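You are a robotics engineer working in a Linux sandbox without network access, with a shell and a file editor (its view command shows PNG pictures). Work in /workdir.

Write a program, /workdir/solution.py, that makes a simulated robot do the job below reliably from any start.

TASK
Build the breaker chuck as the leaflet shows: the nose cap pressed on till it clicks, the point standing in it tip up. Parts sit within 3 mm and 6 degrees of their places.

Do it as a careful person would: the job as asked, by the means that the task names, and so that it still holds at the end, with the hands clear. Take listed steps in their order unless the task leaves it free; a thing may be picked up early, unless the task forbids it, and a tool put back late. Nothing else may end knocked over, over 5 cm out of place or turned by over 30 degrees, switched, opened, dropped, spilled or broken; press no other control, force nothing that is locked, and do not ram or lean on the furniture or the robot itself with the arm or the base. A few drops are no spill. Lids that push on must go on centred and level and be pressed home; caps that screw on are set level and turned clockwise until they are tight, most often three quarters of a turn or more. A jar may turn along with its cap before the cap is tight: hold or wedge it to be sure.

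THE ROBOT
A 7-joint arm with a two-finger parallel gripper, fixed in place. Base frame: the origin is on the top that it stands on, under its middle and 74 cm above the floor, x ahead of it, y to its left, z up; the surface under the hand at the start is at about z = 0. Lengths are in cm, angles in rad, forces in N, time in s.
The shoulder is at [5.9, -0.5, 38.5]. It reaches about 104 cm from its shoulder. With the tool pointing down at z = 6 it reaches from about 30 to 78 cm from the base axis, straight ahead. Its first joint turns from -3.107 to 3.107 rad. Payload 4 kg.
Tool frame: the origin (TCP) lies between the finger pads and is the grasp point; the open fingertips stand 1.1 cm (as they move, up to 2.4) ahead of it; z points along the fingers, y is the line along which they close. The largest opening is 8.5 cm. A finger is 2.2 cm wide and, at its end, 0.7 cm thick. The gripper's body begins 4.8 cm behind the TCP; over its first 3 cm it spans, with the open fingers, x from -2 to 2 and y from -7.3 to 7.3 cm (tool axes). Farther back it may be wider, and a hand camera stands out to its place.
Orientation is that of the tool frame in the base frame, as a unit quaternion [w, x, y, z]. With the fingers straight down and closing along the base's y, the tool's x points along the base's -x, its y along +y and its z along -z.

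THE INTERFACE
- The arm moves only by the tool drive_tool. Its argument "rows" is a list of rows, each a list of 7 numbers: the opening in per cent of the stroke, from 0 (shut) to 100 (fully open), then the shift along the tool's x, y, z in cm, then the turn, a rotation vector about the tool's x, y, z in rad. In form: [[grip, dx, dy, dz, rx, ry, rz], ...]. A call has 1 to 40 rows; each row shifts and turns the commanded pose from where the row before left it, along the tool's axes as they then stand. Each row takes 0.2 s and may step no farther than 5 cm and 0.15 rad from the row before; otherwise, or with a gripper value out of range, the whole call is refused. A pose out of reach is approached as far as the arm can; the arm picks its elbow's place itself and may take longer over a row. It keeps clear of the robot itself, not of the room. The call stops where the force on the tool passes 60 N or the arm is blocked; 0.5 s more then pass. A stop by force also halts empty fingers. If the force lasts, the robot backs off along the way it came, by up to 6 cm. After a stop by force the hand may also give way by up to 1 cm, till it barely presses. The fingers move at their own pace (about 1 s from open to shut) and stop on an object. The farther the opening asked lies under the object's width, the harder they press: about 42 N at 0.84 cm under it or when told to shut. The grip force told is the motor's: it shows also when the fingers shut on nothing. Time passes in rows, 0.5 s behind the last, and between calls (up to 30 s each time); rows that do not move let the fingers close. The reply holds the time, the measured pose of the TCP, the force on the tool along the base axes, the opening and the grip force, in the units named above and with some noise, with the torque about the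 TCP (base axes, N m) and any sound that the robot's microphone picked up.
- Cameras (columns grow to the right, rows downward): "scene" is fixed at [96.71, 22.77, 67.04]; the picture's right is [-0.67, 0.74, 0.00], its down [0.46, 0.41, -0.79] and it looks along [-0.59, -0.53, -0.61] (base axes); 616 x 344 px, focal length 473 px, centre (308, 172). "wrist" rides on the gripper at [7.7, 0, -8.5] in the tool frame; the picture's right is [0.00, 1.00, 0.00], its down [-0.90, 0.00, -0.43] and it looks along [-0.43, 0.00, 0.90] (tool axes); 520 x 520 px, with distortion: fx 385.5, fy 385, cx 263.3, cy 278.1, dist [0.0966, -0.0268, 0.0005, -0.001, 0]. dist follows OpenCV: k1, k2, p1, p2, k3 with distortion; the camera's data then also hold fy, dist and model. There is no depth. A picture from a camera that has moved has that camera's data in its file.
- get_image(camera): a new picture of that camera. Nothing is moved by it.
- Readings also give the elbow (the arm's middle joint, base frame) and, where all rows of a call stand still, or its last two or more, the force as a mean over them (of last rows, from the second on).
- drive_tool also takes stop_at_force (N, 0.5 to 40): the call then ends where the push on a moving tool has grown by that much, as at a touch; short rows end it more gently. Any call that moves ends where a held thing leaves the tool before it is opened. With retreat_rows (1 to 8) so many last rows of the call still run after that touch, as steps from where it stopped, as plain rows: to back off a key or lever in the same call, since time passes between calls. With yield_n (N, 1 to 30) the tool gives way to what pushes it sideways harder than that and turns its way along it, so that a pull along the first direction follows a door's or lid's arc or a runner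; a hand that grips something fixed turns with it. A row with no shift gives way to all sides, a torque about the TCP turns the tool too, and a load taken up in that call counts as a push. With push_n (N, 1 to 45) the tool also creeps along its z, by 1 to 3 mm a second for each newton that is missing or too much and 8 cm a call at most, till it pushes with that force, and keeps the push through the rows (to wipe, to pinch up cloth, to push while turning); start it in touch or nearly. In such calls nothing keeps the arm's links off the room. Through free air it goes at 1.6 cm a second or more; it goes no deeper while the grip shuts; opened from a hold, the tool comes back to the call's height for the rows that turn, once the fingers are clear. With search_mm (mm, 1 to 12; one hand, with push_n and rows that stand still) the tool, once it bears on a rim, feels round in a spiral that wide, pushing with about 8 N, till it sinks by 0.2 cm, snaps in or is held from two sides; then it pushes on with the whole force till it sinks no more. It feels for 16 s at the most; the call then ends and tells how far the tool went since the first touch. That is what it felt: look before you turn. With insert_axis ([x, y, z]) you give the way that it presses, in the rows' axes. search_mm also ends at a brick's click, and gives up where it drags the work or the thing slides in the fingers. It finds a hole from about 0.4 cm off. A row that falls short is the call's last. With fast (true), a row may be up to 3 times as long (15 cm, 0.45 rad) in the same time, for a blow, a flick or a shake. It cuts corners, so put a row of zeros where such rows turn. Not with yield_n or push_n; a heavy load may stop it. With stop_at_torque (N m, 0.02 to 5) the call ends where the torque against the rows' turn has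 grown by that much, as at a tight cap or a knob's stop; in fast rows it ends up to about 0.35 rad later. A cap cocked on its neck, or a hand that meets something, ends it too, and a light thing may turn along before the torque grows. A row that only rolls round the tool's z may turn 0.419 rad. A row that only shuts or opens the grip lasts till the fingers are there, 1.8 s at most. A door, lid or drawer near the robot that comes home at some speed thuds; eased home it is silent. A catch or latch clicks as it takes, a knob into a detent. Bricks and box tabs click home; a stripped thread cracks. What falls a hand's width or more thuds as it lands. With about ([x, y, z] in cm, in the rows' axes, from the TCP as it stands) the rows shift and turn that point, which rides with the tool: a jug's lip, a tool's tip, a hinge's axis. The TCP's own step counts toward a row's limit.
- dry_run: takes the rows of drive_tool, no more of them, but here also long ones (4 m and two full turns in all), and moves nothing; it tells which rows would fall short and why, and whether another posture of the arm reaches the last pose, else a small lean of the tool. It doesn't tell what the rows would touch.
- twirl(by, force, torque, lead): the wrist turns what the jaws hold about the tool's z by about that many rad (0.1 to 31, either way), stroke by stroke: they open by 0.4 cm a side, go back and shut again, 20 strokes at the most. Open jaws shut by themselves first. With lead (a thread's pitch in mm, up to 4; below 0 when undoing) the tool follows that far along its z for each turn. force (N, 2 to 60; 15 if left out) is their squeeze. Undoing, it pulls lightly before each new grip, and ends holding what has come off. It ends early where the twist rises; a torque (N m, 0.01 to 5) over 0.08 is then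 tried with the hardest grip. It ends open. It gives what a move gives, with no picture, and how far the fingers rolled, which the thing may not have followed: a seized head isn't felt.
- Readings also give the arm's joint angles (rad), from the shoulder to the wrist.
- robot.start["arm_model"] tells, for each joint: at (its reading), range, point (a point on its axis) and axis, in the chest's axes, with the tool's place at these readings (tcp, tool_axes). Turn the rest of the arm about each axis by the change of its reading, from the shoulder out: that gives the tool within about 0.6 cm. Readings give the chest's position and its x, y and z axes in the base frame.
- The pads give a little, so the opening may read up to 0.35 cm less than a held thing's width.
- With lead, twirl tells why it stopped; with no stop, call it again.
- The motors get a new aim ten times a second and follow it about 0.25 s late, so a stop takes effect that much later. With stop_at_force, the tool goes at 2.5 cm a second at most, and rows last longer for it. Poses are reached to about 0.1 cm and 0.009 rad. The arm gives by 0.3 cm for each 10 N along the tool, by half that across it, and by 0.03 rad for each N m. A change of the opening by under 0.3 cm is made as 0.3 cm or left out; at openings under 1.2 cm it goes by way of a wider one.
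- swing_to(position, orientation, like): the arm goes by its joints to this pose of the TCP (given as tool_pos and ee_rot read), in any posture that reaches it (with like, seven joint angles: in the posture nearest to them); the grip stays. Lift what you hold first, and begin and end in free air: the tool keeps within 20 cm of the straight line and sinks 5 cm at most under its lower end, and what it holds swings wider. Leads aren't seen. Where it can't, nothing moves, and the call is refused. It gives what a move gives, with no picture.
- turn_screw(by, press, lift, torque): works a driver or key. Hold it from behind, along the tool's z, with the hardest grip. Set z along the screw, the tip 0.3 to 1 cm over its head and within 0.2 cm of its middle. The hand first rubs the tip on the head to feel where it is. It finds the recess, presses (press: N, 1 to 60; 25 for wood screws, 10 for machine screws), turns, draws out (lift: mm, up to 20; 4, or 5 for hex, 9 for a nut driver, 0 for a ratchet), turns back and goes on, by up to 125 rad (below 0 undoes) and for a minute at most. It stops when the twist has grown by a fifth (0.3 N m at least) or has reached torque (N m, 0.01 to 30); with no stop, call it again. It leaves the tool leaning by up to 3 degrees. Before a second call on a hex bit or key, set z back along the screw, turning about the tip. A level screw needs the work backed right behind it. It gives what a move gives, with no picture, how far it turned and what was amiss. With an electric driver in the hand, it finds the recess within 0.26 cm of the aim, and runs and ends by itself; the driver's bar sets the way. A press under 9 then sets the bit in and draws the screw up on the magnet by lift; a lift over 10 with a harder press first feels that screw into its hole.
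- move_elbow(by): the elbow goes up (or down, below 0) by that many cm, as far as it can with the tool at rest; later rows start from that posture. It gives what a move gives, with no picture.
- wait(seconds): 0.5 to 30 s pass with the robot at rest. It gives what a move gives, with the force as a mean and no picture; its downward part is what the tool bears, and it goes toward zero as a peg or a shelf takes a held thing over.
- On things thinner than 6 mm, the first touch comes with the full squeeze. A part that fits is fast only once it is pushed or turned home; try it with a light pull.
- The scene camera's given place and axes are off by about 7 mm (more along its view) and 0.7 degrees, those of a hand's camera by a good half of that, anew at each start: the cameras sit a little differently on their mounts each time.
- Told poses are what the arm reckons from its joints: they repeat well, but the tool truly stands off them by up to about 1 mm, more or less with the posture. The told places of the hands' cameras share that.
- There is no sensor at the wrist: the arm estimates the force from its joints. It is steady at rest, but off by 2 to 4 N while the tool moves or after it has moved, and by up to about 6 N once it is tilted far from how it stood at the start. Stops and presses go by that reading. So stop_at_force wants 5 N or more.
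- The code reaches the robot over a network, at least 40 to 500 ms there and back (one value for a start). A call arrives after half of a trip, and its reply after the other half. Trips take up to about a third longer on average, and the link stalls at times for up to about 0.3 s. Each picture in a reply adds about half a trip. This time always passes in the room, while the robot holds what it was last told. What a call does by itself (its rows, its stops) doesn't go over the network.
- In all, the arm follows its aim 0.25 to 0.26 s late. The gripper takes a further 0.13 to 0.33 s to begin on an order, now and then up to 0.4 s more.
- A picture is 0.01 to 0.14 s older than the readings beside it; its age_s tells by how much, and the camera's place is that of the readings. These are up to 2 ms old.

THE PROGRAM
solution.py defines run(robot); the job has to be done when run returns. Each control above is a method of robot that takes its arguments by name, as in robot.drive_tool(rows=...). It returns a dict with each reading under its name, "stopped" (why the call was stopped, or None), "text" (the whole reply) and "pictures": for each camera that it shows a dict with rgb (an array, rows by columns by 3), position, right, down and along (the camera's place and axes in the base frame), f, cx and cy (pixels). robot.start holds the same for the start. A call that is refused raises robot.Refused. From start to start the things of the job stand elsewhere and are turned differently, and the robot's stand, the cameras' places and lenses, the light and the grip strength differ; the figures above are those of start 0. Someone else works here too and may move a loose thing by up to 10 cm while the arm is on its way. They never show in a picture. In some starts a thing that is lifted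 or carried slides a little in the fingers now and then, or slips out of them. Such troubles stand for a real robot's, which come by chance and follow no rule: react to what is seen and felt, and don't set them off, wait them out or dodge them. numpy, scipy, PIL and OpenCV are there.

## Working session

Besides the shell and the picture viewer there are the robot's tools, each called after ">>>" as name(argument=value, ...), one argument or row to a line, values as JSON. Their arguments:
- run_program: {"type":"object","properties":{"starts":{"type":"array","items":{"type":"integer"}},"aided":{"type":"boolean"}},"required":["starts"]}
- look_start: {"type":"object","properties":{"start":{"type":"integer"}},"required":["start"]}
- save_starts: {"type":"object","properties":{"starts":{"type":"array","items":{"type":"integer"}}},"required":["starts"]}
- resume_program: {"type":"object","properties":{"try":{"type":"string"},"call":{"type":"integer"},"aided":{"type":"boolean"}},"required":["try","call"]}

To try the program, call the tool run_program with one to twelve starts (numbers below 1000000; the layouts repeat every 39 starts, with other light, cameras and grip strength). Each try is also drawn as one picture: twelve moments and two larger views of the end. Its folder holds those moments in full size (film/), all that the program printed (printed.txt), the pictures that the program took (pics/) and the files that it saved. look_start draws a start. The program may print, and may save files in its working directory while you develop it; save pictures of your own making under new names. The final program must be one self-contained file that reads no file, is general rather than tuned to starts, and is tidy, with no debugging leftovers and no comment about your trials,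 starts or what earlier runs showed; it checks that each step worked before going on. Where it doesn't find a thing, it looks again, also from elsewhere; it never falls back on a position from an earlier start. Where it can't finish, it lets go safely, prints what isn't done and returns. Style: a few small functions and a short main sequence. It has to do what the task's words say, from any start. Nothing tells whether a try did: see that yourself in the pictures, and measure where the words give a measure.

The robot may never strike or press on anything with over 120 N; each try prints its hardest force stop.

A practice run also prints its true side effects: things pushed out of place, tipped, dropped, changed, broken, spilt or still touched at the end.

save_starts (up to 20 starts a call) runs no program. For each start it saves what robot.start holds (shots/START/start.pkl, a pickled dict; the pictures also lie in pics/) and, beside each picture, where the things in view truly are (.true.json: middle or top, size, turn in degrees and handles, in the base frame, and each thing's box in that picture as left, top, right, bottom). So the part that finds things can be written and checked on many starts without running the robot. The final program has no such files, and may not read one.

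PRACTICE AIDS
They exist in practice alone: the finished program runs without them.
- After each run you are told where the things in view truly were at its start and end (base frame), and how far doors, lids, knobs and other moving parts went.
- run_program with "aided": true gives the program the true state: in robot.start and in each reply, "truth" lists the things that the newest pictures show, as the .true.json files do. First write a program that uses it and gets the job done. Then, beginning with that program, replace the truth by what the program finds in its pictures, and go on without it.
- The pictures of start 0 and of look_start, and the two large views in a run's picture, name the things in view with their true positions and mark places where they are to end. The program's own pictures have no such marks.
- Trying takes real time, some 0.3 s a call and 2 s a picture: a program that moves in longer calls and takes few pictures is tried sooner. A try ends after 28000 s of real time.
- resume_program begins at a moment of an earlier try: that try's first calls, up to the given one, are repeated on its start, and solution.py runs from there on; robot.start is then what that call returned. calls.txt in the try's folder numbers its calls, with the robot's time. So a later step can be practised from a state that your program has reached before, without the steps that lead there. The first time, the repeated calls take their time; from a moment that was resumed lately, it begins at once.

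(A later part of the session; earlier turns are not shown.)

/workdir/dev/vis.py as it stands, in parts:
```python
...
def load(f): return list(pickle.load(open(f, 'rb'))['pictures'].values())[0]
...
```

View /workdir/view/a.png

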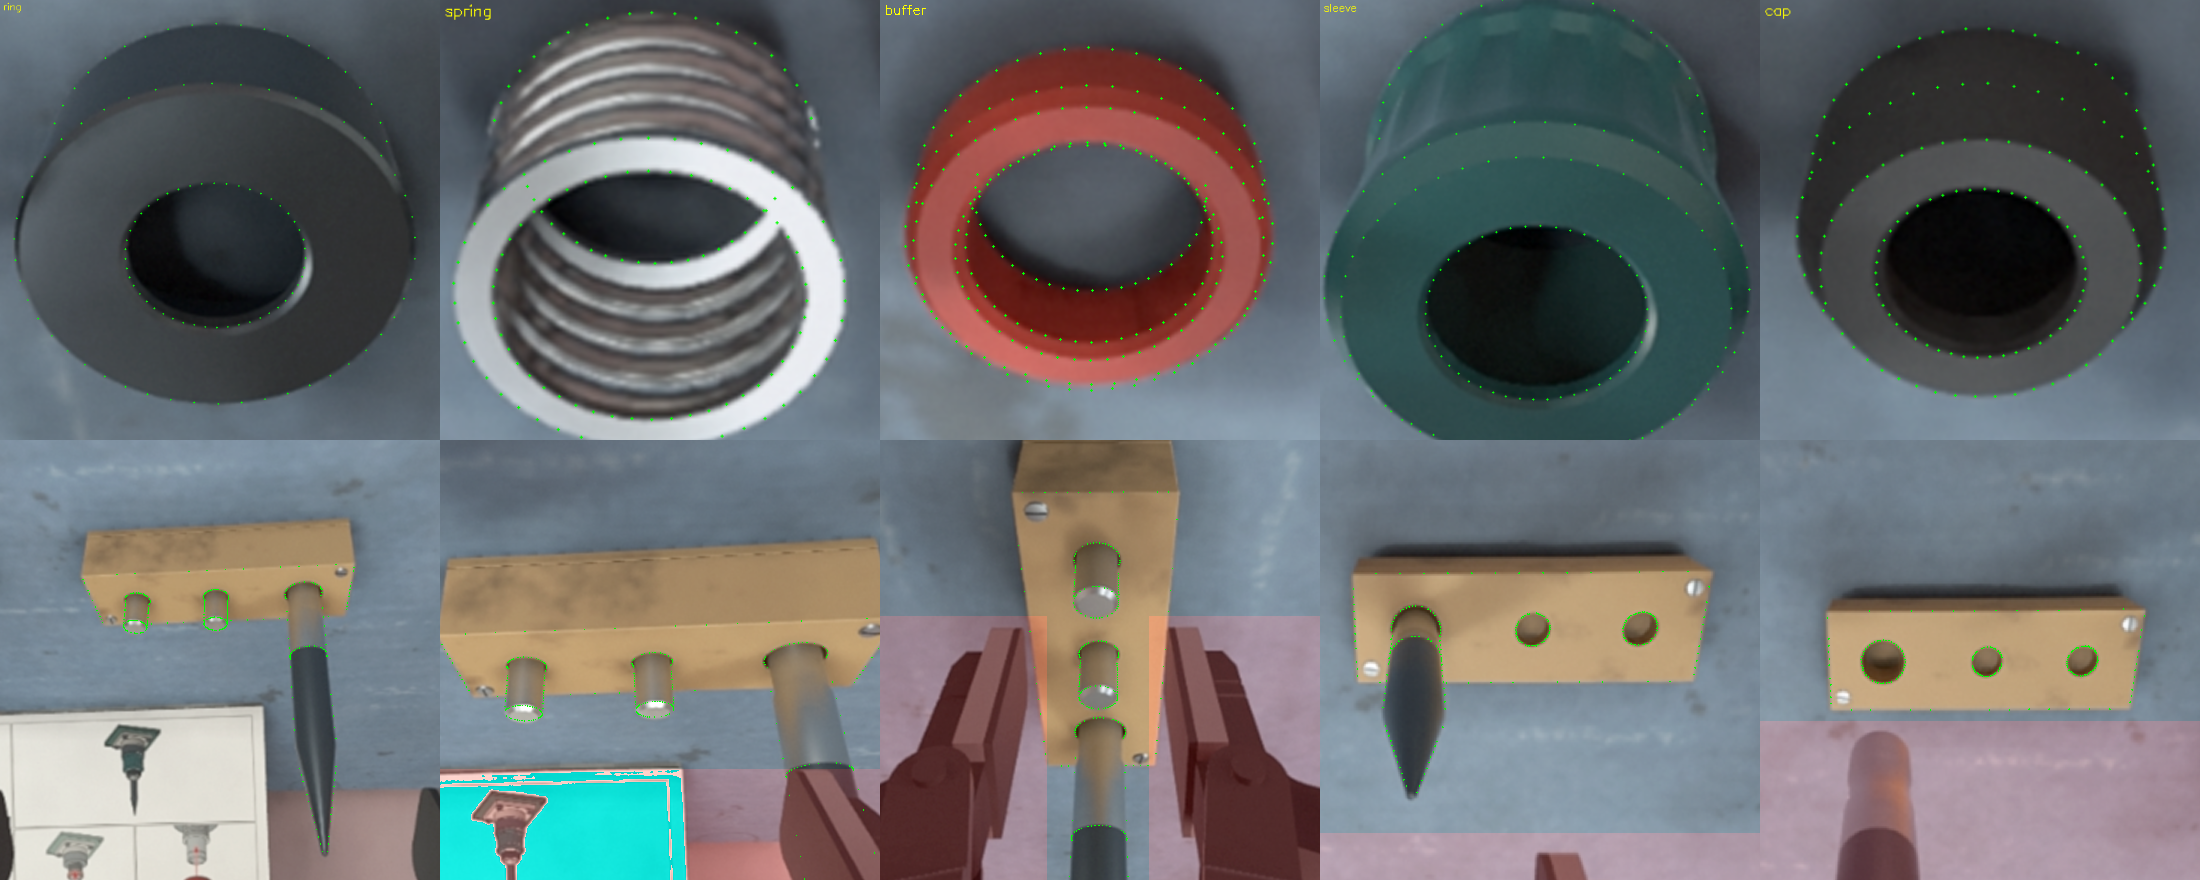

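```bash
cd /workdir; ls; ls src dev; cat src/10_head.py src/20_shape.py src/30_view.py
```

```text
dev
pics
runs
shots
solution.py
src
start0
view
dev:
base.py
common.py
dims.py
e1.py
e2.py
e3.py
e4.py
e5.py
fix0.npy
m1.py
m2.py
m3.py
m4.py
mont.py
sheet.py
vis.py

src:
10_head.py
20_shape.py
30_view.py
"""Builds the breaker chuck: rollers, locking ring, spring, buffer ring, sleeve, nose cap, point.

Lengths are in cm. A pose is a 4x4 matrix; a part's origin is the middle of its foot, z up its axis.
"""
from dataclasses import dataclass, field
from itertools import product

import cv2
import numpy as np
from scipy.spatial.transform import Rotation


# ---------------------------------------------------------------- geometry

X, Y, Z = np.eye(3)
DEG = np.pi / 180


def unit(v):
    return v / (np.linalg.norm(v, axis=-1, keepdims=True) + 1e-12)


def wrap(angle):
    return (angle + np.pi) % (2 * np.pi) - np.pi


def pose(place=(0, 0, 0), turn=(0, 0, 0)):
    """The pose with this origin and this rotation vector or matrix."""
    T = np.eye(4)
    turn = np.array(turn, float)
    T[:3, :3], T[:3, 3] = turn if turn.ndim == 2 else cv2.Rodrigues(turn)[0], place
    return T


def inv(T):
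    return pose(-T[:3, 3] @ T[:3, :3], T[:3, :3].T)


def apply(T, points):
    return np.asarray(points, float) @ T[:3, :3].T + T[:3, 3]


def shifted(T, by):
    return pose(T[:3, 3] + by, T[:3, :3])


def turn_between(A, B):
    """The rotation vector from A to B, in A's axes."""
    return Rotation.from_matrix(A[:3, :3].T @ B[:3, :3]).as_rotvec()


def heading(v):
    return np.arctan2(v[1], v[0])


def level(angle):
    return np.array([np.cos(angle), np.sin(angle), 0])


# ---------------------------------------------------------------- shapes

def circle(r, z, x=0.0, y=0.0):
    """Edge samples (place, direction) of a level circle."""
    a = np.linspace(0, 2 * np.pi, int(14 + 14 * r), endpoint=False)
    return np.c_[x + r * np.cos(a), y + r * np.sin(a), z + 0 * a, -np.sin(a), np.cos(a), 0 * a]


def segment(a, b):
    a, b = np.array(a, float), np.array(b, float)
    n = int(3 + 1.6 * np.linalg.norm(b - a))
    return np.c_[np.linspace(a, b, n + 2)[1:-1], np.tile(unit(b - a), (n, 1))]


def rectangle(half_x, half_y, z):
    c = [(half_x, half_y, z), (-half_x, half_y, z), (-half_x, -half_y, z), (half_x, -half_y, z)]
    return np.vstack([segment(c[i - 1], c[i]) for i in range(4)])


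@dataclass
class Drum:
    """An upright cylinder, maybe with a bore."""
    r: float
    z0: float
    z1: float
    bore: float = -1.0
    x: float = 0.0
    y: float = 0.0

    def distance(self, P):
        r = np.hypot(P[..., 0] - self.x, P[..., 1] - self.y)
        return outside(np.maximum(r - self.r, self.bore - r), self.z0 - P[..., 2], P[..., 2] - self.z1)

    def flanks(self, eye):
        """The two lines that bound it as seen from the eye."""
        way = eye - [self.x, self.y, eye[2]]
        spread = np.arccos(min(1, self.r / np.linalg.norm(way)))
        feet = [[self.x, self.y, 0] + self.r * level(heading(way) + s * spread) for s in (1, -1)]
        return np.vstack([segment(f + self.z0 * Z, f + self.z1 * Z) for f in feet])


@dataclass
class Block:
    """A box that stands on z = 0."""
    half_x: float
    half_y: float
    z1: float

    def distance(self, P):
        return outside(np.abs(P[..., 0]) - self.half_x, np.abs(P[..., 1]) - self.half_y, P[..., 2] - self.z1)


def outside(*gaps):
    """Signed distance from a solid, given the gaps to its sides."""
    gaps = np.array(gaps)
    return np.linalg.norm(np.maximum(gaps, 0), axis=0) + np.minimum(gaps.max(0), 0)


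@dataclass
class Shape:
    """Sharp edges, the solids that may hide them, and round walls whose outline shows."""
    edges: list
    solids: list
    walls: list = field(default_factory=list)

    def distance(self, P):
        return np.min([s.distance(P) for s in self.solids], axis=0)

    def hides(self, eye, P):
        steps = np.r_[0.12:1:0.12, 1:14:0.3][:, None, None]
        return (self.distance(P + steps * unit(eye - P)) < -0.03).any(0)

    def outline(self, eye):
        """The edge samples that show from the eye."""
        lines = [w.flanks(eye) for w in self.walls if np.hypot(eye[0] - w.x, eye[1] - w.y) > w.r + 2]
        samples = np.vstack(self.edges + lines)
        return samples[~self.hides(eye, samples[:, :3])]


# ---------------------------------------------------------------- pictures

class View:
    """A picture with its camera. `mount` corrects the camera's told pose; `blind` marks pixels to ignore."""

    def __init__(self, picture, mount=np.eye(4)):
        axes = np.array([picture[k] for k in ("right", "down", "along")]).T
        self.told = pose(picture["position"], Rotation.from_matrix(axes).as_matrix())
        self.camera = self.told @ mount
        self.focal = np.array([picture["f"], picture.get("fy", picture["f"])])
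        self.centre = np.array([picture["cx"], picture["cy"]])
        self.dist = np.array(picture.get("dist", np.zeros(5)), float)
        self.rgb = picture["rgb"].astype(np.float32)
        self.tone = cv2.GaussianBlur(np.sqrt(self.rgb / np.median(self.rgb) + 0.04), (0, 0), 0.7)
        self.blind = np.zeros(self.rgb.shape[:2], np.uint8)
        self.grain = edge_directions(self.tone)

    @property
    def eye(self):
        return self.camera[:3, 3]

    def project(self, P):
        Q = (P - self.eye) @ self.camera[:3, :3]
        depth = np.maximum(Q[..., 2], 1e-3)
        x, y = Q[..., 0] / depth, Q[..., 1] / depth
        k1, k2, p1, p2, k3 = self.dist
        r = np.minimum(x * x + y * y, 2)
        bent = [x * k + 2 * p1 * x * y + p2 * (r + 2 * x * x), y * k + p1 * (r + 2 * y * y) + 2 * p2 * x * y]
        return np.stack(bent, -1) * self.focal + self.centre

    def shows(self, uv):
        return sample(1 - self.blind, uv, cv2.INTER_NEAREST) > 0

    def cover(self, points):
        """Ignores the pixels behind the convex hull of these points."""
        uv = np.clip(self.project(points), -2000, 2000).astype(np.int32)
        cv2.fillConvexPoly(self.blind, cv2.convexHull(uv), 1)

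    def trace(self, samples):
        """Pixels and picture normals of edge samples."""
        uv = self.project(samples[..., :3])
        along = unit(self.project(samples[..., :3] + 0.01 * samples[..., 3:]) - uv)
        return uv, along[..., ::-1] * [1, -1]

    def support(self, samples, blur=0.0):
        """How well picture edges follow the samples (last axis but one): 1 at best, 0 by chance."""
        uv, n = self.trace(samples)
        grain = sample(cv2.GaussianBlur(self.grain, (0, 0), blur) if blur else self.grain, uv)
        match = grain[..., 0] * (n[..., 0] ** 2 - n[..., 1] ** 2) + grain[..., 1] * 2 * n[..., 0] * n[..., 1]
        shown = self.shows(uv)
        return (match * shown).sum(-1) / np.maximum(shown.sum(-1), 0.4 * shown.shape[-1])

    def nearest_edges(self, samples, reach):
        """For each sample: the edge pixel found within reach, the normal, and a weight."""
        uv, n = self.trace(samples)
        steps = np.arange(-reach - 1.5, reach + 1.6, 0.5)
        across, along = uv[:, None] + steps[:, None] * n[:, None], n[:, None, ::-1] * [1, -1]
        profile = np.mean([sample(self.tone, across + k * along) for k in (-1.5, 0, 1.5)], axis=0)
        slope = np.linalg.norm(profile[:, 2:] - profile[:, :-2], axis=2)
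        before, here, after, steps = slope[:, :-2], slope[:, 1:-1], slope[:, 2:], steps[2:-2]
        peaks = here * (here >= before) * (here >= after) * np.exp(-0.5 * (steps / reach) ** 2)
        best = np.arange(len(uv)), peaks.argmax(1)
        bend = np.minimum(before[best] - 2 * here[best] + after[best], -1e-6)
        found = uv + (steps[best[1]] + 0.25 * (before[best] - after[best]) / bend)[:, None] * n
        weight = np.clip((peaks[best] - 0.012) / 0.04, 0, 1) * self.shows(uv + 3 * n) * self.shows(uv - 3 * n)
        return found, n, weight


def sample(image, uv, mode=cv2.INTER_LINEAR):
    """The image's values at pixels uv; zero off the picture."""
    flat = np.clip(uv, -9, 9999).astype(np.float32).reshape(-1, 2)
    grid = np.resize(flat, (len(flat) // 1000 + 1, 1000, 2))
    values = cv2.remap(image, grid, None, mode).reshape(-1, *image.shape[2:])
    return values[:len(flat)].reshape(uv.shape[:-1] + image.shape[2:])


def edge_directions(tone):
    """Per pixel: the doubled angle of its edge as a vector, of length 1 where the edge is clear."""
    gx, gy = (cv2.Sobel(tone, cv2.CV_32F, *d, scale=1 / 8) for d in ((1, 0), (0, 1)))
    xx, yy, xy = (gx * gx).sum(2), (gy * gy).sum(2), (gx * gy).sum(2)
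    return np.dstack([xx - yy, 2 * xy]) / (xx + yy + 0.035 ** 2)[..., None]


def placed(samples, T):
    return np.c_[apply(T, samples[:, :3]), samples[:, 3:] @ T[:3, :3].T]


def seen(view, shape, T):
    """The shape's edge samples that face the camera when it has pose T, in its own frame."""
    return shape.outline(apply(inv(T), view.eye))


def settle(scenes, start, spread, reaches=(3, 2, 1.5)):
    """Fits parameters so that model edges lie on picture edges.

    scenes(x) lists (view, shape, pose) for parameters x; `spread` is how far they may be from `start`.
    """
    x, spread = np.array(start, float), np.array(spread, float)
    for reach in reaches:
        marks = []
        for view, shape, T in scenes(x):
            samples = seen(view, shape, T)
            marks.append((samples[:, :3], *view.nearest_edges(placed(samples, T), reach)))

        def misses(y):
            return np.concatenate([((view.project(apply(T, P)) - found) * n).sum(1)
                                   for (view, _, T), (P, found, n, _) in zip(scenes(y), marks)])

        trust = np.concatenate([m[3] for m in marks])
        slopes = np.array([misses(x + d) - misses(x - d) for d in np.diag(spread * 1e-3)]).T / 2e-3
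        first, step = misses(x), np.zeros(len(x))
        for _ in range(6):
            weight = trust / (1 + ((first + slopes @ step) / (0.35 * reach)) ** 2) / 2.0
            step = -np.linalg.solve(slopes.T * weight @ slopes + np.eye(len(x)),
                                    slopes.T @ (weight * first) + (x - start) / spread)
        x = x + step * spread
    return x
```

```bash
cd /workdir; cat dev/common.py dev/base.py dev/e5.py
```

```text
import pickle, json, glob, sys, time, os
def _load(*pats):
    src = ''.join(open(f).read() for f in sorted(glob.glob('/workdir/src/*.py')) if not pats or os.path.basename(f)[:2] in pats)
    return src
def L(f): return pickle.load(open(f, 'rb'))
def pic(f): return list(L(f)['pictures'].values())[0]
import numpy as np, cv2
def overlay(v, items, sc=3, centre=None, half=None, label=''):
    im = cv2.resize((255 * (v.rgb[:, :, ::-1] / 255) ** .8).astype(np.uint8), None, fx=sc, fy=sc, interpolation=cv2.INTER_CUBIC)
    im[cv2.resize(v.blind, None, fx=sc, fy=sc, interpolation=cv2.INTER_NEAREST) > 0, 2] += 40
    for P in items:
        for u in (v.project(P[:, :3]) + .5) * sc - .5:
            if np.abs(u).max() < 1e4: cv2.circle(im, (int(round(u[0])), int(round(u[1]))), 1, (0, 255, 0), -1)
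    if centre is not None:
        h = half; u = (v.project(np.asarray(centre, float)) * sc).astype(int); u = np.clip(u, h, np.array(im.shape[1::-1]) - h)
        im = im[u[1] - h:u[1] + h, u[0] - h:u[0] + h].copy()
    cv2.putText(im, label, (4, 14), 0, .45, (0, 255, 255), 1)
    return im
def sheet(name, ims, n):
    ims = list(ims); H = max(i.shape[0] for i in ims); W = max(i.shape[1] for i in ims)
    ims = [cv2.copyMakeBorder(i, 0, H - i.shape[0], 0, W - i.shape[1], 0) for i in ims]
    while len(ims) % n: ims.append(np.zeros_like(ims[0]))
    cv2.imwrite('/workdir/view/' + name + '.png', np.vstack([np.hstack(ims[i:i + n]) for i in range(0, len(ims), n)]))
import numpy as np, cv2, pickle, time
from scipy.spatial.transform import Rotation as Rot

CAM_P = np.array([7.7, 0, -8.5])
CAM_R = np.array([[0, 1, 0], [-0.903, 0, -0.4297], [-0.4297, 0, 0.903]]).T

def rot_of(q): return Rot.from_quat([q[1], q[2], q[3], q[0]]).as_matrix()
def quat_of(R):
    x, y, z, w = Rot.from_matrix(R).as_quat(); return [w, x, y, z]
def unit(v): v = np.asarray(v, float); return v / np.linalg.norm(v)
def down(yaw):
    c, s = np.cos(yaw), np.sin(yaw)
    return np.array([[-c, -s, 0], [-s, c, 0], [0, 0, -1.]]).T
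def look(target, along, dist, pic_down):
    a = unit(along); d = unit(pic_down - a * (a @ pic_down)); r = np.cross(d, a)
    R = np.array([r, d, a]).T @ CAM_R.T
    R = Rot.from_matrix(R).as_matrix()
    return np.asarray(target) - a * dist - R @ CAM_P, R

class Arm:
    def __init__(s, robot):
        s.r = robot; s.grip = 100; s.take(robot.start); s.log = []
    def take(s, o, aim=None):
        s.o = o; s.p = np.array(o['tool_pos'], float); s.R = rot_of(o['ee_rot'])
        if aim is None or o['stopped'] or np.linalg.norm(aim[0] - s.p) > .4: s.ap, s.aR, s.n = s.p, s.R, 1
        else:
            s.n += 1; s.ap = aim[0] + (s.p - aim[0]) / s.n; s.aR = aim[1] @ Rot.from_rotvec(Rot.from_matrix(aim[1].T @ s.R).as_rotvec() / s.n).as_matrix()
        return o
    def rows(s, pts, step=4.0, turn=0.12):
        p, R = s.ap, s.aR; rows = []; s.poses = []
        for q, Q in pts:
            Q = R if Q is None else Q; q = np.asarray(q, float)
            w = Rot.from_matrix(R.T @ Q).as_rotvec()
            n = int(max(1, np.ceil(np.linalg.norm(q - p) / step), np.ceil(np.linalg.norm(w) / turn)))
            d = (q - p) / n; dR = Rot.from_rotvec(w / n).as_matrix()
            for i in range(n):
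                rows.append([s.grip, *(R.T @ d), *(w / n)]); R = R @ dR; s.poses.append((p + d * (i + 1), R))
            p = q
        return [[float(x) for x in r] for r in rows]
    def go(s, *pts, step=4.0, turn=0.12, **kw):
        rows = s.rows(pts, step, turn)
        for i in range(0, len(rows), 40):
            o = s.take(s.r.drive_tool(rows=rows[i:i + 40], **kw), s.poses[i:i + 40][-1])
            if o['stopped']: break
        return o
    def jaws(s, g, n=1):
        s.grip = g; return s.take(s.r.drive_tool(rows=[[g, 0, 0, 0, 0, 0, 0]] * n), (s.ap, s.aR))
    def snap(s, name, cam='wrist'):
        o = s.r.get_image(camera=cam); pic = o['pictures'][cam]
        pickle.dump({k: v for k, v in o.items()}, open(name + '.pkl', 'wb'))
        return pic
    def say(s, tag=''):
        o = s.o; print(tag, o['t'], o['tool_pos'], 'F', o['ft_force'], 'w', o['grip_width'], o['grip_force'], (o['stopped'] or '')[:30], {k: v for k, v in o.items() if k not in ('text', 'stopped', 't', 'tool_pos', 'ee_rot', 'ft_force', 'ft_torque', 'grip_width', 'grip_force', 'joint angles', 'elbow', 'chest position', 'chest axes', 'truth', 'pictures', 'arm_model', 'mean force') and 'joints allow' not in k and 'stopped in' not in k})

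def skew(a): return np.array([[0, -a[2], a[1]], [a[2], 0, -a[0]], [-a[1], a[0], 0]])
class Kin:
    def __init__(s, start):
        m = start['arm_model']; C = np.array(start['chest axes']).T; c = np.array(start['chest position'])
        s.at = np.array(m['at']); s.lim = np.array(m['range'])
        s.pt = np.array(m['point']) @ C.T + c; s.ax = np.array([unit(a) for a in np.array(m['axis']) @ C.T])
        s.tcp = C @ m['tcp'] + c; s.R0 = Rot.from_matrix(C @ np.array(m['tool_axes']).T).as_matrix()
        s.K = [skew(a) for a in s.ax]; s.K2 = [k @ k for k in s.K]
    def fk(s, q):
        R, t = np.eye(3), np.zeros(3); P, A = [], []
        for i, d in enumerate(q - s.at):
            P.append(R @ s.pt[i] + t); A.append(R @ s.ax[i])
            R = R @ (np.eye(3) + np.sin(d) * s.K[i] + (1 - np.cos(d)) * s.K2[i]); t = P[-1] - R @ s.pt[i]
        return R @ s.tcp + t, R @ s.R0, np.array(P), np.array(A)
    def ik(s, p, R, q=None):
        if q is None:
            w = p - 31 * R[:, 2] - s.pt[0]; az = np.arctan2(w[1], w[0])
            yaw = np.arctan2(R[1, 0], R[0, 0]); q = np.array([az, .6, 0, 1.3, 0, 1.2, (yaw - az + np.pi) % (2 * np.pi) - np.pi])
        q = np.array(q, float); W = np.array([1, 1, .1, 1, 1, 1, 1])
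        for _ in range(60):
            t, Q, P, A = s.fk(q); e = np.r_[(p - t) / 30, Rot.from_matrix(R @ Q.T).as_rotvec()]
            if np.abs(e).max() < 1e-3: return q
            J = np.vstack([np.cross(A, t - P).T / 30, A.T]) * W
            d = W * (J.T @ np.linalg.solve(J @ J.T + 1e-3 * np.eye(6), e)); q = np.clip(q + d * min(1, .4 / np.abs(d).max()), s.lim[:, 0], s.lim[:, 1])
        return None
def swing(a, kin, p, R):
    q = kin.ik(np.asarray(p, float), R)
    if q is None: print('no ik', p); return False
    try:
        a.take(a.r.swing_to(position=[float(x) for x in p], orientation=[float(x) for x in quat_of(R)], like=[float(x) for x in q]), (np.asarray(p, float), R)); a.n = 8
    except a.r.Refused as e:
        print('refused', e); return False
    return True
def tool(yaw, tilt=0.0):
    """x towards yaw; tilt>0 leans the fingers towards +x (camera on top)."""
    c, s = np.cos(yaw), np.sin(yaw)
    return np.array([[c, s, 0], [s, -c, 0], [0, 0, -1.]]).T @ Rot.from_rotvec([0, tilt, 0]).as_matrix()
Z = np.array([0, 0, 1.])
def tip(w): return np.sqrt(5.75 ** 2 - (w / 2 - .55) ** 2) - 3.3
def pct(w): return min(100, w / 8.5 * 100)
def truth(a, name):
    for t in a.r.get_image(camera='scene')['truth']:
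        if name in t['name']: print('   truth', t['name'], t['centre'], t['tilt'], t['foot_top_z'])
def run(robot):
    a = Arm(robot); kin = Kin(pickle.loads(START)); S = np.array([50.51, -19.53, 0])
    for name, c, w, g, h, seat, low, yaw in (('buffer', [28.8, -37.9, 0], 4, 3.88, 1.1, 8.1, .2, -60), ('sleeve', [27.1, -14.5, 0], 5.4, 4.4, 4, 5.7, 2, -20), ('cap', [29.3, -28.2, 0], 3.8, 3.65, 1.7, 9.7, .4, -50)):
        n = name; c = np.array(c)
        R = tool(np.radians(yaw)); p = c + (low + tip(w)) * Z; a.jaws(pct(w + 2.5))
        swing(a, kin, p + 20 * Z, R); a.go((p + 7 * Z, R)); a.snap(f'{n}_above')
        a.go((p + 2 * Z, R)); a.go((p, R), step=.5, stop_at_force=8); a.say(n + ' at')
        a.jaws(pct(g), 3); a.say(f'grip')
        a.snap(f'{n}_grip')
        a.go((p + 3 * Z, R), step=1); a.go((p + 17 * Z, R)); a.say('lift'); a.snap(f'{n}_lift')
        R = tool(np.radians(-36)); p = S + (low + tip(w)) * Z
        swing(a, kin, p + 17 * Z, R); a.snap(f'{n}_pre'); a.go((p + 11.8 * Z, R)); a.say('hover'); a.snap(f'{n}_hover')
        a.go((p + (seat - .1) * Z, R), step=.15, stop_at_force=6); a.say(f'in {p + seat * Z}'); a.snap(f'{n}_in')
        a.jaws(pct(w + 1.5)); a.go((a.ap + 5 * Z, R)); a.snap(f'{n}_out'); truth(a, name)
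        if n == 'cap':
            a.jaws(pct(2)); p = S + (11.4 + tip(2)) * Z; a.go((p + 1.7 * Z, R)); a.snap('cap_prepress')
            a.go((p - .8 * Z, R), step=.1, stop_at_force=6); a.say(f'touch {p}'); truth(a, name)
            for i in range(9):
                a.go((a.ap - .2 * Z, R), step=.1); a.say('press'); truth(a, name)
                if a.o['ft_force'][2] > 35: break
            a.snap('cap_press'); a.go((a.ap + 5 * Z, R)); a.snap('cap_done'); truth(a, name)
        a.go((a.ap + 8 * Z, R))
    c = np.array([74.2, -19.9, 0])
    R = tool(np.radians(-81)); p = c + 12.2 * Z; a.jaws(pct(4.5))
    swing(a, kin, p + 10 * Z, R); a.snap('point_above'); a.go((p, R), step=.5, stop_at_force=8); a.say('point at'); a.snap('point_at')
    a.jaws(0); a.say('grip'); a.go((p + 4 * Z, R), step=1); a.go((p + 14 * Z, R)); a.snap('point_lift'); truth(a, 'point')
    p = S + 11.8 * Z; a.go((p + 14 * Z, R)); a.snap('point_pre'); a.go((p + 12 * Z, R)); a.say('hover'); a.snap('point_hover'); truth(a, 'point')
    a.go((p + 1 * Z, R), step=.2, stop_at_force=8); a.say('in'); a.snap('point_in')
    a.jaws(pct(4.5)); a.go((a.ap + 10 * Z, R)); a.snap('point_out'); truth(a, '')
```

```bash
cd /workdir; cat dev/e4.py dev/dims.py dev/mont.py; python -c "
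import pickle,json
s=pickle.load(open('shots/0/start.pkl','rb'))
for k,v in s.items():
    if k=='pictures':
        for c,p in v.items(): print(c,{a:b for a,b in p.items() if a!='rgb'})
    else: print(k,v)
print(open('shots/0/pics/000_scene.true.json').read()[:3000])
"
```

```text
Z = np.array([0, 0, 1.])
def tip(w): return np.sqrt(5.75 ** 2 - (w / 2 - .55) ** 2) - 3.3
def pct(w): return min(100, w / 8.5 * 100)
def truth(a, name):
    for t in a.r.get_image(camera='scene')['truth']:
        if name in t['name']: print('   truth', t['name'], t['centre'], t['tilt'])
def run(robot):
    a = Arm(robot); kin = Kin(robot.start)
    T = robot.start['truth']; S = np.array([50.51, -19.53, 0]); u = np.radians(-171); U = np.array([np.cos(u), np.sin(u), 0])
    rollers = sorted([np.array(t['centre']) * [1, 1, 0] for t in T if 'roller' in t['name']], key=lambda c: -c @ U)
    for i, c in enumerate(rollers):
        def pose(c, yaw):
            R = tool(yaw, np.radians(-15)); X = np.array([np.cos(yaw), np.sin(yaw), 0])
            return c + .4 * X + 3.8 * Z - tip(1.2) * R[:, 2], R
        p, R = pose(c, u); a.jaws(pct(3.2))
        swing(a, kin, p + 17 * Z, R); a.go((p + 3 * Z, R)); a.say('above'); a.snap(f'r{i}_above')
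        a.go((p, R), step=.5, stop_at_force=8); a.say('at'); a.snap(f'r{i}_at')
        a.jaws(0); a.say('grip'); a.snap(f'r{i}_grip')
        a.go((p + 3 * Z, R), step=1); a.say('lift'); a.snap(f'r{i}_lift'); a.go((p + 14 * Z - 5 * R[:, 2], R)); a.snap(f'r{i}_high')
        yaw = u + np.pi * i; X = np.array([np.cos(yaw), np.sin(yaw), 0])
        p, R = pose(S + 2.03 * X, yaw)
        swing(a, kin, p + 15 * Z + X, R); a.go((p + 3 * Z + X, R)); a.snap(f'r{i}_pre'); a.go((p + 1.9 * Z, R), step=.5); a.say('hover'); a.snap(f'r{i}_hover')
        a.go((p - .1 * Z, R), step=.2, stop_at_force=7); a.say(f'in {p}'); a.snap(f'r{i}_in')
        a.jaws(pct(3)); a.go((a.ap + 3 * Z + X, R)); a.snap(f'r{i}_out'); a.go((a.ap + 12 * Z, R)); truth(a, 'roller')
    for name, w, h, seat, low, yaw in (('locking ring', 6, 2.1, 3.4, .9, 0), ('spring', 3.6, 2.4, 5.5, .7, -60), ('buffer', 4, 1.1, 7.9, .2, -60), ('sleeve', 5.4, 4, 5.5, 2, -20), ('cap', 3.8, 1.7, 9.5, .4, -50)):
        c = [np.array(t['centre']) * [1, 1, 0] for t in T if name in t['name']][0]; n = name.split()[-1]
        R = tool(np.radians(yaw)); p = c + (low + tip(w)) * Z; a.jaws(pct(w + 2.5))
        swing(a, kin, p + 20 * Z, R); a.go((p + 7 * Z, R)); a.snap(f'{n}_above')
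        a.go((p + 2 * Z, R)); a.go((p, R), step=.5, stop_at_force=8); a.say(n + ' at'); a.snap(f'{n}_at')
        for under in (.0, .2, .5, 1.):
            a.jaws(pct(w - under), 3); a.say(f'grip {under}')
        a.snap(f'{n}_grip')
        a.go((p + 3 * Z, R), step=1); a.go((p + 17 * Z, R)); a.say('lift'); a.snap(f'{n}_lift')
        R = tool(np.radians(-36)); p = S + (low + tip(w)) * Z
        swing(a, kin, p + 17 * Z, R); a.snap(f'{n}_pre'); a.go((p + 11.6 * Z, R)); a.say('hover'); a.snap(f'{n}_hover')
        a.go((p + (seat - .2) * Z, R), step=.3, stop_at_force=8); a.say(f'in {p + seat * Z}'); a.snap(f'{n}_in')
        if n == 'cap':
            a.go((a.ap - 1.5 * Z, R), step=.1, stop_at_force=25); a.say('press'); print(a.o['text']); a.snap('cap_press')
        a.jaws(pct(w + 1.5)); a.go((a.ap + 9 * Z, R)); a.snap(f'{n}_out'); a.go((a.ap + 8 * Z, R)); truth(a, name)
    c = [np.array(t['centre']) * [1, 1, 0] for t in T if 'point' in t['name']][0]
    R = tool(np.radians(-81)); p = c + 12.2 * Z; a.jaws(pct(4.5))
    swing(a, kin, p + 10 * Z, R); a.snap('point_above'); a.go((p, R), step=.5, stop_at_force=8); a.say('point at'); a.snap('point_at')
    a.jaws(0); a.say('grip'); a.go((p + 4 * Z, R), step=1); a.go((p + 14 * Z, R)); a.snap('point_lift')
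    p = S + 11.8 * Z; a.go((p + 14 * Z, R)); a.snap('point_pre'); a.go((p + 12 * Z, R)); a.say('hover'); a.snap('point_hover')
    a.go((p + 1 * Z, R), step=.3, stop_at_force=8); a.say('in'); a.snap('point_in')
    a.jaws(pct(4.5)); a.go((a.ap + 10 * Z, R)); a.snap('point_out'); truth(a, '')
from common import *
from common import _load
exec(_load('10', '20', '30'))
def circle(r, z, x=0.0, y=0.0):
    a = np.linspace(0, 2 * np.pi, 48, endpoint=False)
    return np.c_[x + r * np.cos(a), y + r * np.sin(a), z + 0 * a, -np.sin(a), np.cos(a), 0 * a]
def segment(a, b):
    a, b = np.array(a, float), np.array(b, float)
    return np.c_[np.linspace(a, b, 16)[1:-1], np.tile(unit(b - a), (14, 1))]
def fitdims(V, build, x, spread, reaches=(4, 3, 2, 2, 1.5)):
    """build(x, i) -> shape, T"""
    x = np.array(x, float); x0 = x.copy(); spread = np.array(spread, float)
    def S(x, i):
        sh, T = build(x, i); eye = apply(inv(T), V[i].eye)
        return sh, T, eye, np.vstack(sh.edges + [w.flanks(eye) for w in sh.walls])
    for w in reaches:
        obs = []
        for i, v in enumerate(V):
            sh, T, eye, s = S(x, i); f, n, wt = v.nearest_edges(placed(s, T), w); obs.append((f, n, np.sqrt(wt * ~sh.hides(eye, s[:, :3]))))
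        def res(z):
            out = []
            for i, (f, n, wt) in enumerate(obs):
                sh, T, eye, s = S(z, i); out.append(((V[i].project(apply(T, s[:, :3])) - f) * n).sum(1) * wt)
            return np.concatenate(out)
        for k in range(3):
            r = res(x); J = np.array([res(x + d) - r for d in np.diag(spread * 1e-3)]).T / 1e-3; wg = .5 / (1 + (r / (.35 * w)) ** 2)
            x = x - spread * np.linalg.solve(J.T * wg @ J + np.eye(len(x)), J.T @ (wg * r) + (x - x0) / spread)
    r = res(x); print('   med', np.median(np.abs(r[r != 0])).round(2))
    return x
import sys, pickle, numpy as np, cv2
out, n, sc = sys.argv[1], int(sys.argv[2]), float(sys.argv[3])
ims=[]
for f in sys.argv[4:]:
    if f.endswith('.pkl'):
        o=pickle.load(open(f,'rb')); im=list(o['pictures'].values())[0]['rgb'][:,:,::-1].copy()
    else: im=cv2.imread(f)
    im=cv2.resize(im,None,fx=sc,fy=sc,interpolation=cv2.INTER_CUBIC if sc>1 else cv2.INTER_AREA)
    cv2.putText(im,f.split('/')[-1][:-4],(4,14),0,0.45,(0,255,255),1); ims.append(im)
H=max(i.shape[0] for i in ims); W=max(i.shape[1] for i in ims)
ims=[cv2.copyMakeBorder(i,0,H-i.shape[0],0,W-i.shape[1],0) for i in ims]
while len(ims)%n: ims.append(np.zeros_like(ims[0]))
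cv2.imwrite(out,np.vstack([np.hstack(ims[i:i+n]) for i in range(0,len(ims),n)]))
stopped None
text t: 0.0
tool_pos: [47.71, -26.01, 35.34]
ee_rot: [0.0, 0.0, 1.0, 0.0]
ft_force: [0.0, 0.0, 0.0]
ft_torque: [0.0, 0.0, 0.0]
grip_width: 8.51
grip_force: 0.0
joint angles: [-0.276, 0.492, 0.454, 1.421, -0.218, 1.279, -2.396]
elbow: [25.2, -6.1, 75.41]
chest position: [0.01, -0.0, 38.46]
chest axes: [[1.0, -0.0004, 0.0], [0.0004, 1.0, 0.0], [0.0, 0.0, 1.0]]
t 0.0
tool_pos [47.71, -26.01, 35.34]
ee_rot [0.0, 0.0, 1.0, 0.0]
ft_force [0.0, 0.0, 0.0]
ft_torque [0.0, 0.0, 0.0]
grip_width 8.51
grip_force 0.0
joint angles [-0.276, 0.492, 0.454, 1.421, -0.218, 1.279, -2.396]
elbow [25.2, -6.1, 75.41]
chest position [0.01, -0.0, 38.46]
chest axes [[1.0, -0.0004, 0.0], [0.0004, 1.0, 0.0], [0.0, 0.0, 1.0]]
scene {'position': array([96.71, 22.77, 67.04]), 'right': array([-0.67  ,  0.7424,  0.    ]), 'down': array([ 0.4563,  0.4118, -0.7889]), 'along': array([-0.5856, -0.5285, -0.6146]), 'f': 472.6, 'cx': 308.0, 'cy': 172.0, 'age_s': 0.092}
wrist {'position': array([ 40.09, -25.96,  43.82]), 'right': array([0.0014, 1.    , 0.0013]), 'down': array([ 0.903 , -0.0019,  0.4297]), 'along': array([ 4.297e-01,  5.000e-04, -9.030e-01]), 'f': 385.5, 'cx': 263.3, 'cy': 278.1, 'fy': 385.0, 'dist': array([ 0.0966, -0.0268,  0.0005, -0.001 ,  0.    ]), 'model': 'radial', 'age_s': 0.097}
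arm_model {'at': [-0.27629, 0.49148, 0.45344, 1.42035, -0.21764, 1.2795, -2.39634], 'range': [[-3.05433, 3.05433], [-2.19911, 2.19911], [-3.05433, 3.05433], [0.03491, 2.53073], [-3.05433, 3.05433], [-2.04204, 2.04204], [-3.05433, 3.05433]], 'point': [[6.0, 0.0, -12.83], [5.85, -0.52, 0.0], [15.23, -3.84, 18.55], [25.17, -6.06, 36.97], [40.23, -19.12, 30.85], [47.7, -25.99, 27.81], [47.71, -25.98, 11.06]], 'axis': [[0.0, 0.0, 1.0], [0.2728, 0.9621, 0.0], [-0.454, 0.1288, -0.8817], [0.6169, 0.7594, -0.2067], [-0.7037, 0.6498, 0.2873], [0.6785, 0.7346, 0.0001], [0.0, -0.0002, 1.0]], 'slides': [False, False, False, False, False, False, False], 'tcp': [47.71, -25.98, -3.14], 'tool_axes': [[-1.0, 0.0004, 0.0], [0.0004, 1.0, 0.0002], [0.0, 0.0002, -1.0]]}
{"time_s": 0.0, "things": [{"name": "locking roller", "centre": [69.7, -20.6, 3.4], "size": [1.2, 1.2, 2.8], "yaw": -171.0, "tilt": 0, "foot_top_z": [2.0, 4.8], "box": [219, 289, 228, 301]}, {"name": "locking roller", "centre": [65.5, -21.3, 3.4], "size": [1.2, 1.2, 2.8], "yaw": -171.0, "tilt": 0, "foot_top_z": [2.0, 4.8], "box": [235, 272, 243, 284]}, {"name": "locking ring", "centre": [48.7, -32.3, 1.1], "size": [6.0, 6.0, 2.1], "yaw": -19.0, "tilt": 0, "foot_top_z": [0.0, 2.1], "box": [251, 198, 280, 225]}, {"name": "coil spring", "centre": [18.8, -28.6, 1.2], "size": [3.6, 3.6, 2.4], "yaw": -153.0, "tilt": 0, "foot_top_z": [0.0, 2.4], "box": [357, 146, 372, 163]}, {"name": "buffer ring", "centre": [28.8, -37.9, 0.6], "size": [4.0, 4.0, 1.1], "yaw": -36.0, "tilt": 0, "foot_top_z": [0.0, 1.1], "box": [300, 154, 316, 167]}, {"name": "grip sleeve", "centre": [27.1, -14.5, 2.0], "size": [5.4, 5.4, 4.0], "yaw": -75.0, "tilt": 0, "foot_top_z": [0.0, 4.0], "box": [382, 179, 409, 209]}, {"name": "short breaker point", "centre": [74.2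, -19.9, 8.4], "size": [1.8, 1.8, 16.0], "yaw": -171.0, "tilt": 0, "foot_top_z": [0.4, 16.4], "box": [191, 261, 211, 323]}, {"name": "rubber nose cap", "centre": [29.3, -28.2, 0.9], "size": [3.8, 3.8, 1.7], "yaw": -6.0, "tilt": 0, "foot_top_z": [0.0, 1.7], "box": [330, 169, 347, 184]}, {"name": "chuck leaflet", "centre": [55.5, -51.1, 13.3], "size": [42.0, 19.3, 26.5], "yaw": -171.0, "tilt": 0, "foot_top_z": [0.0, 26.5], "box": [41, 42, 274, 272]}]}
```

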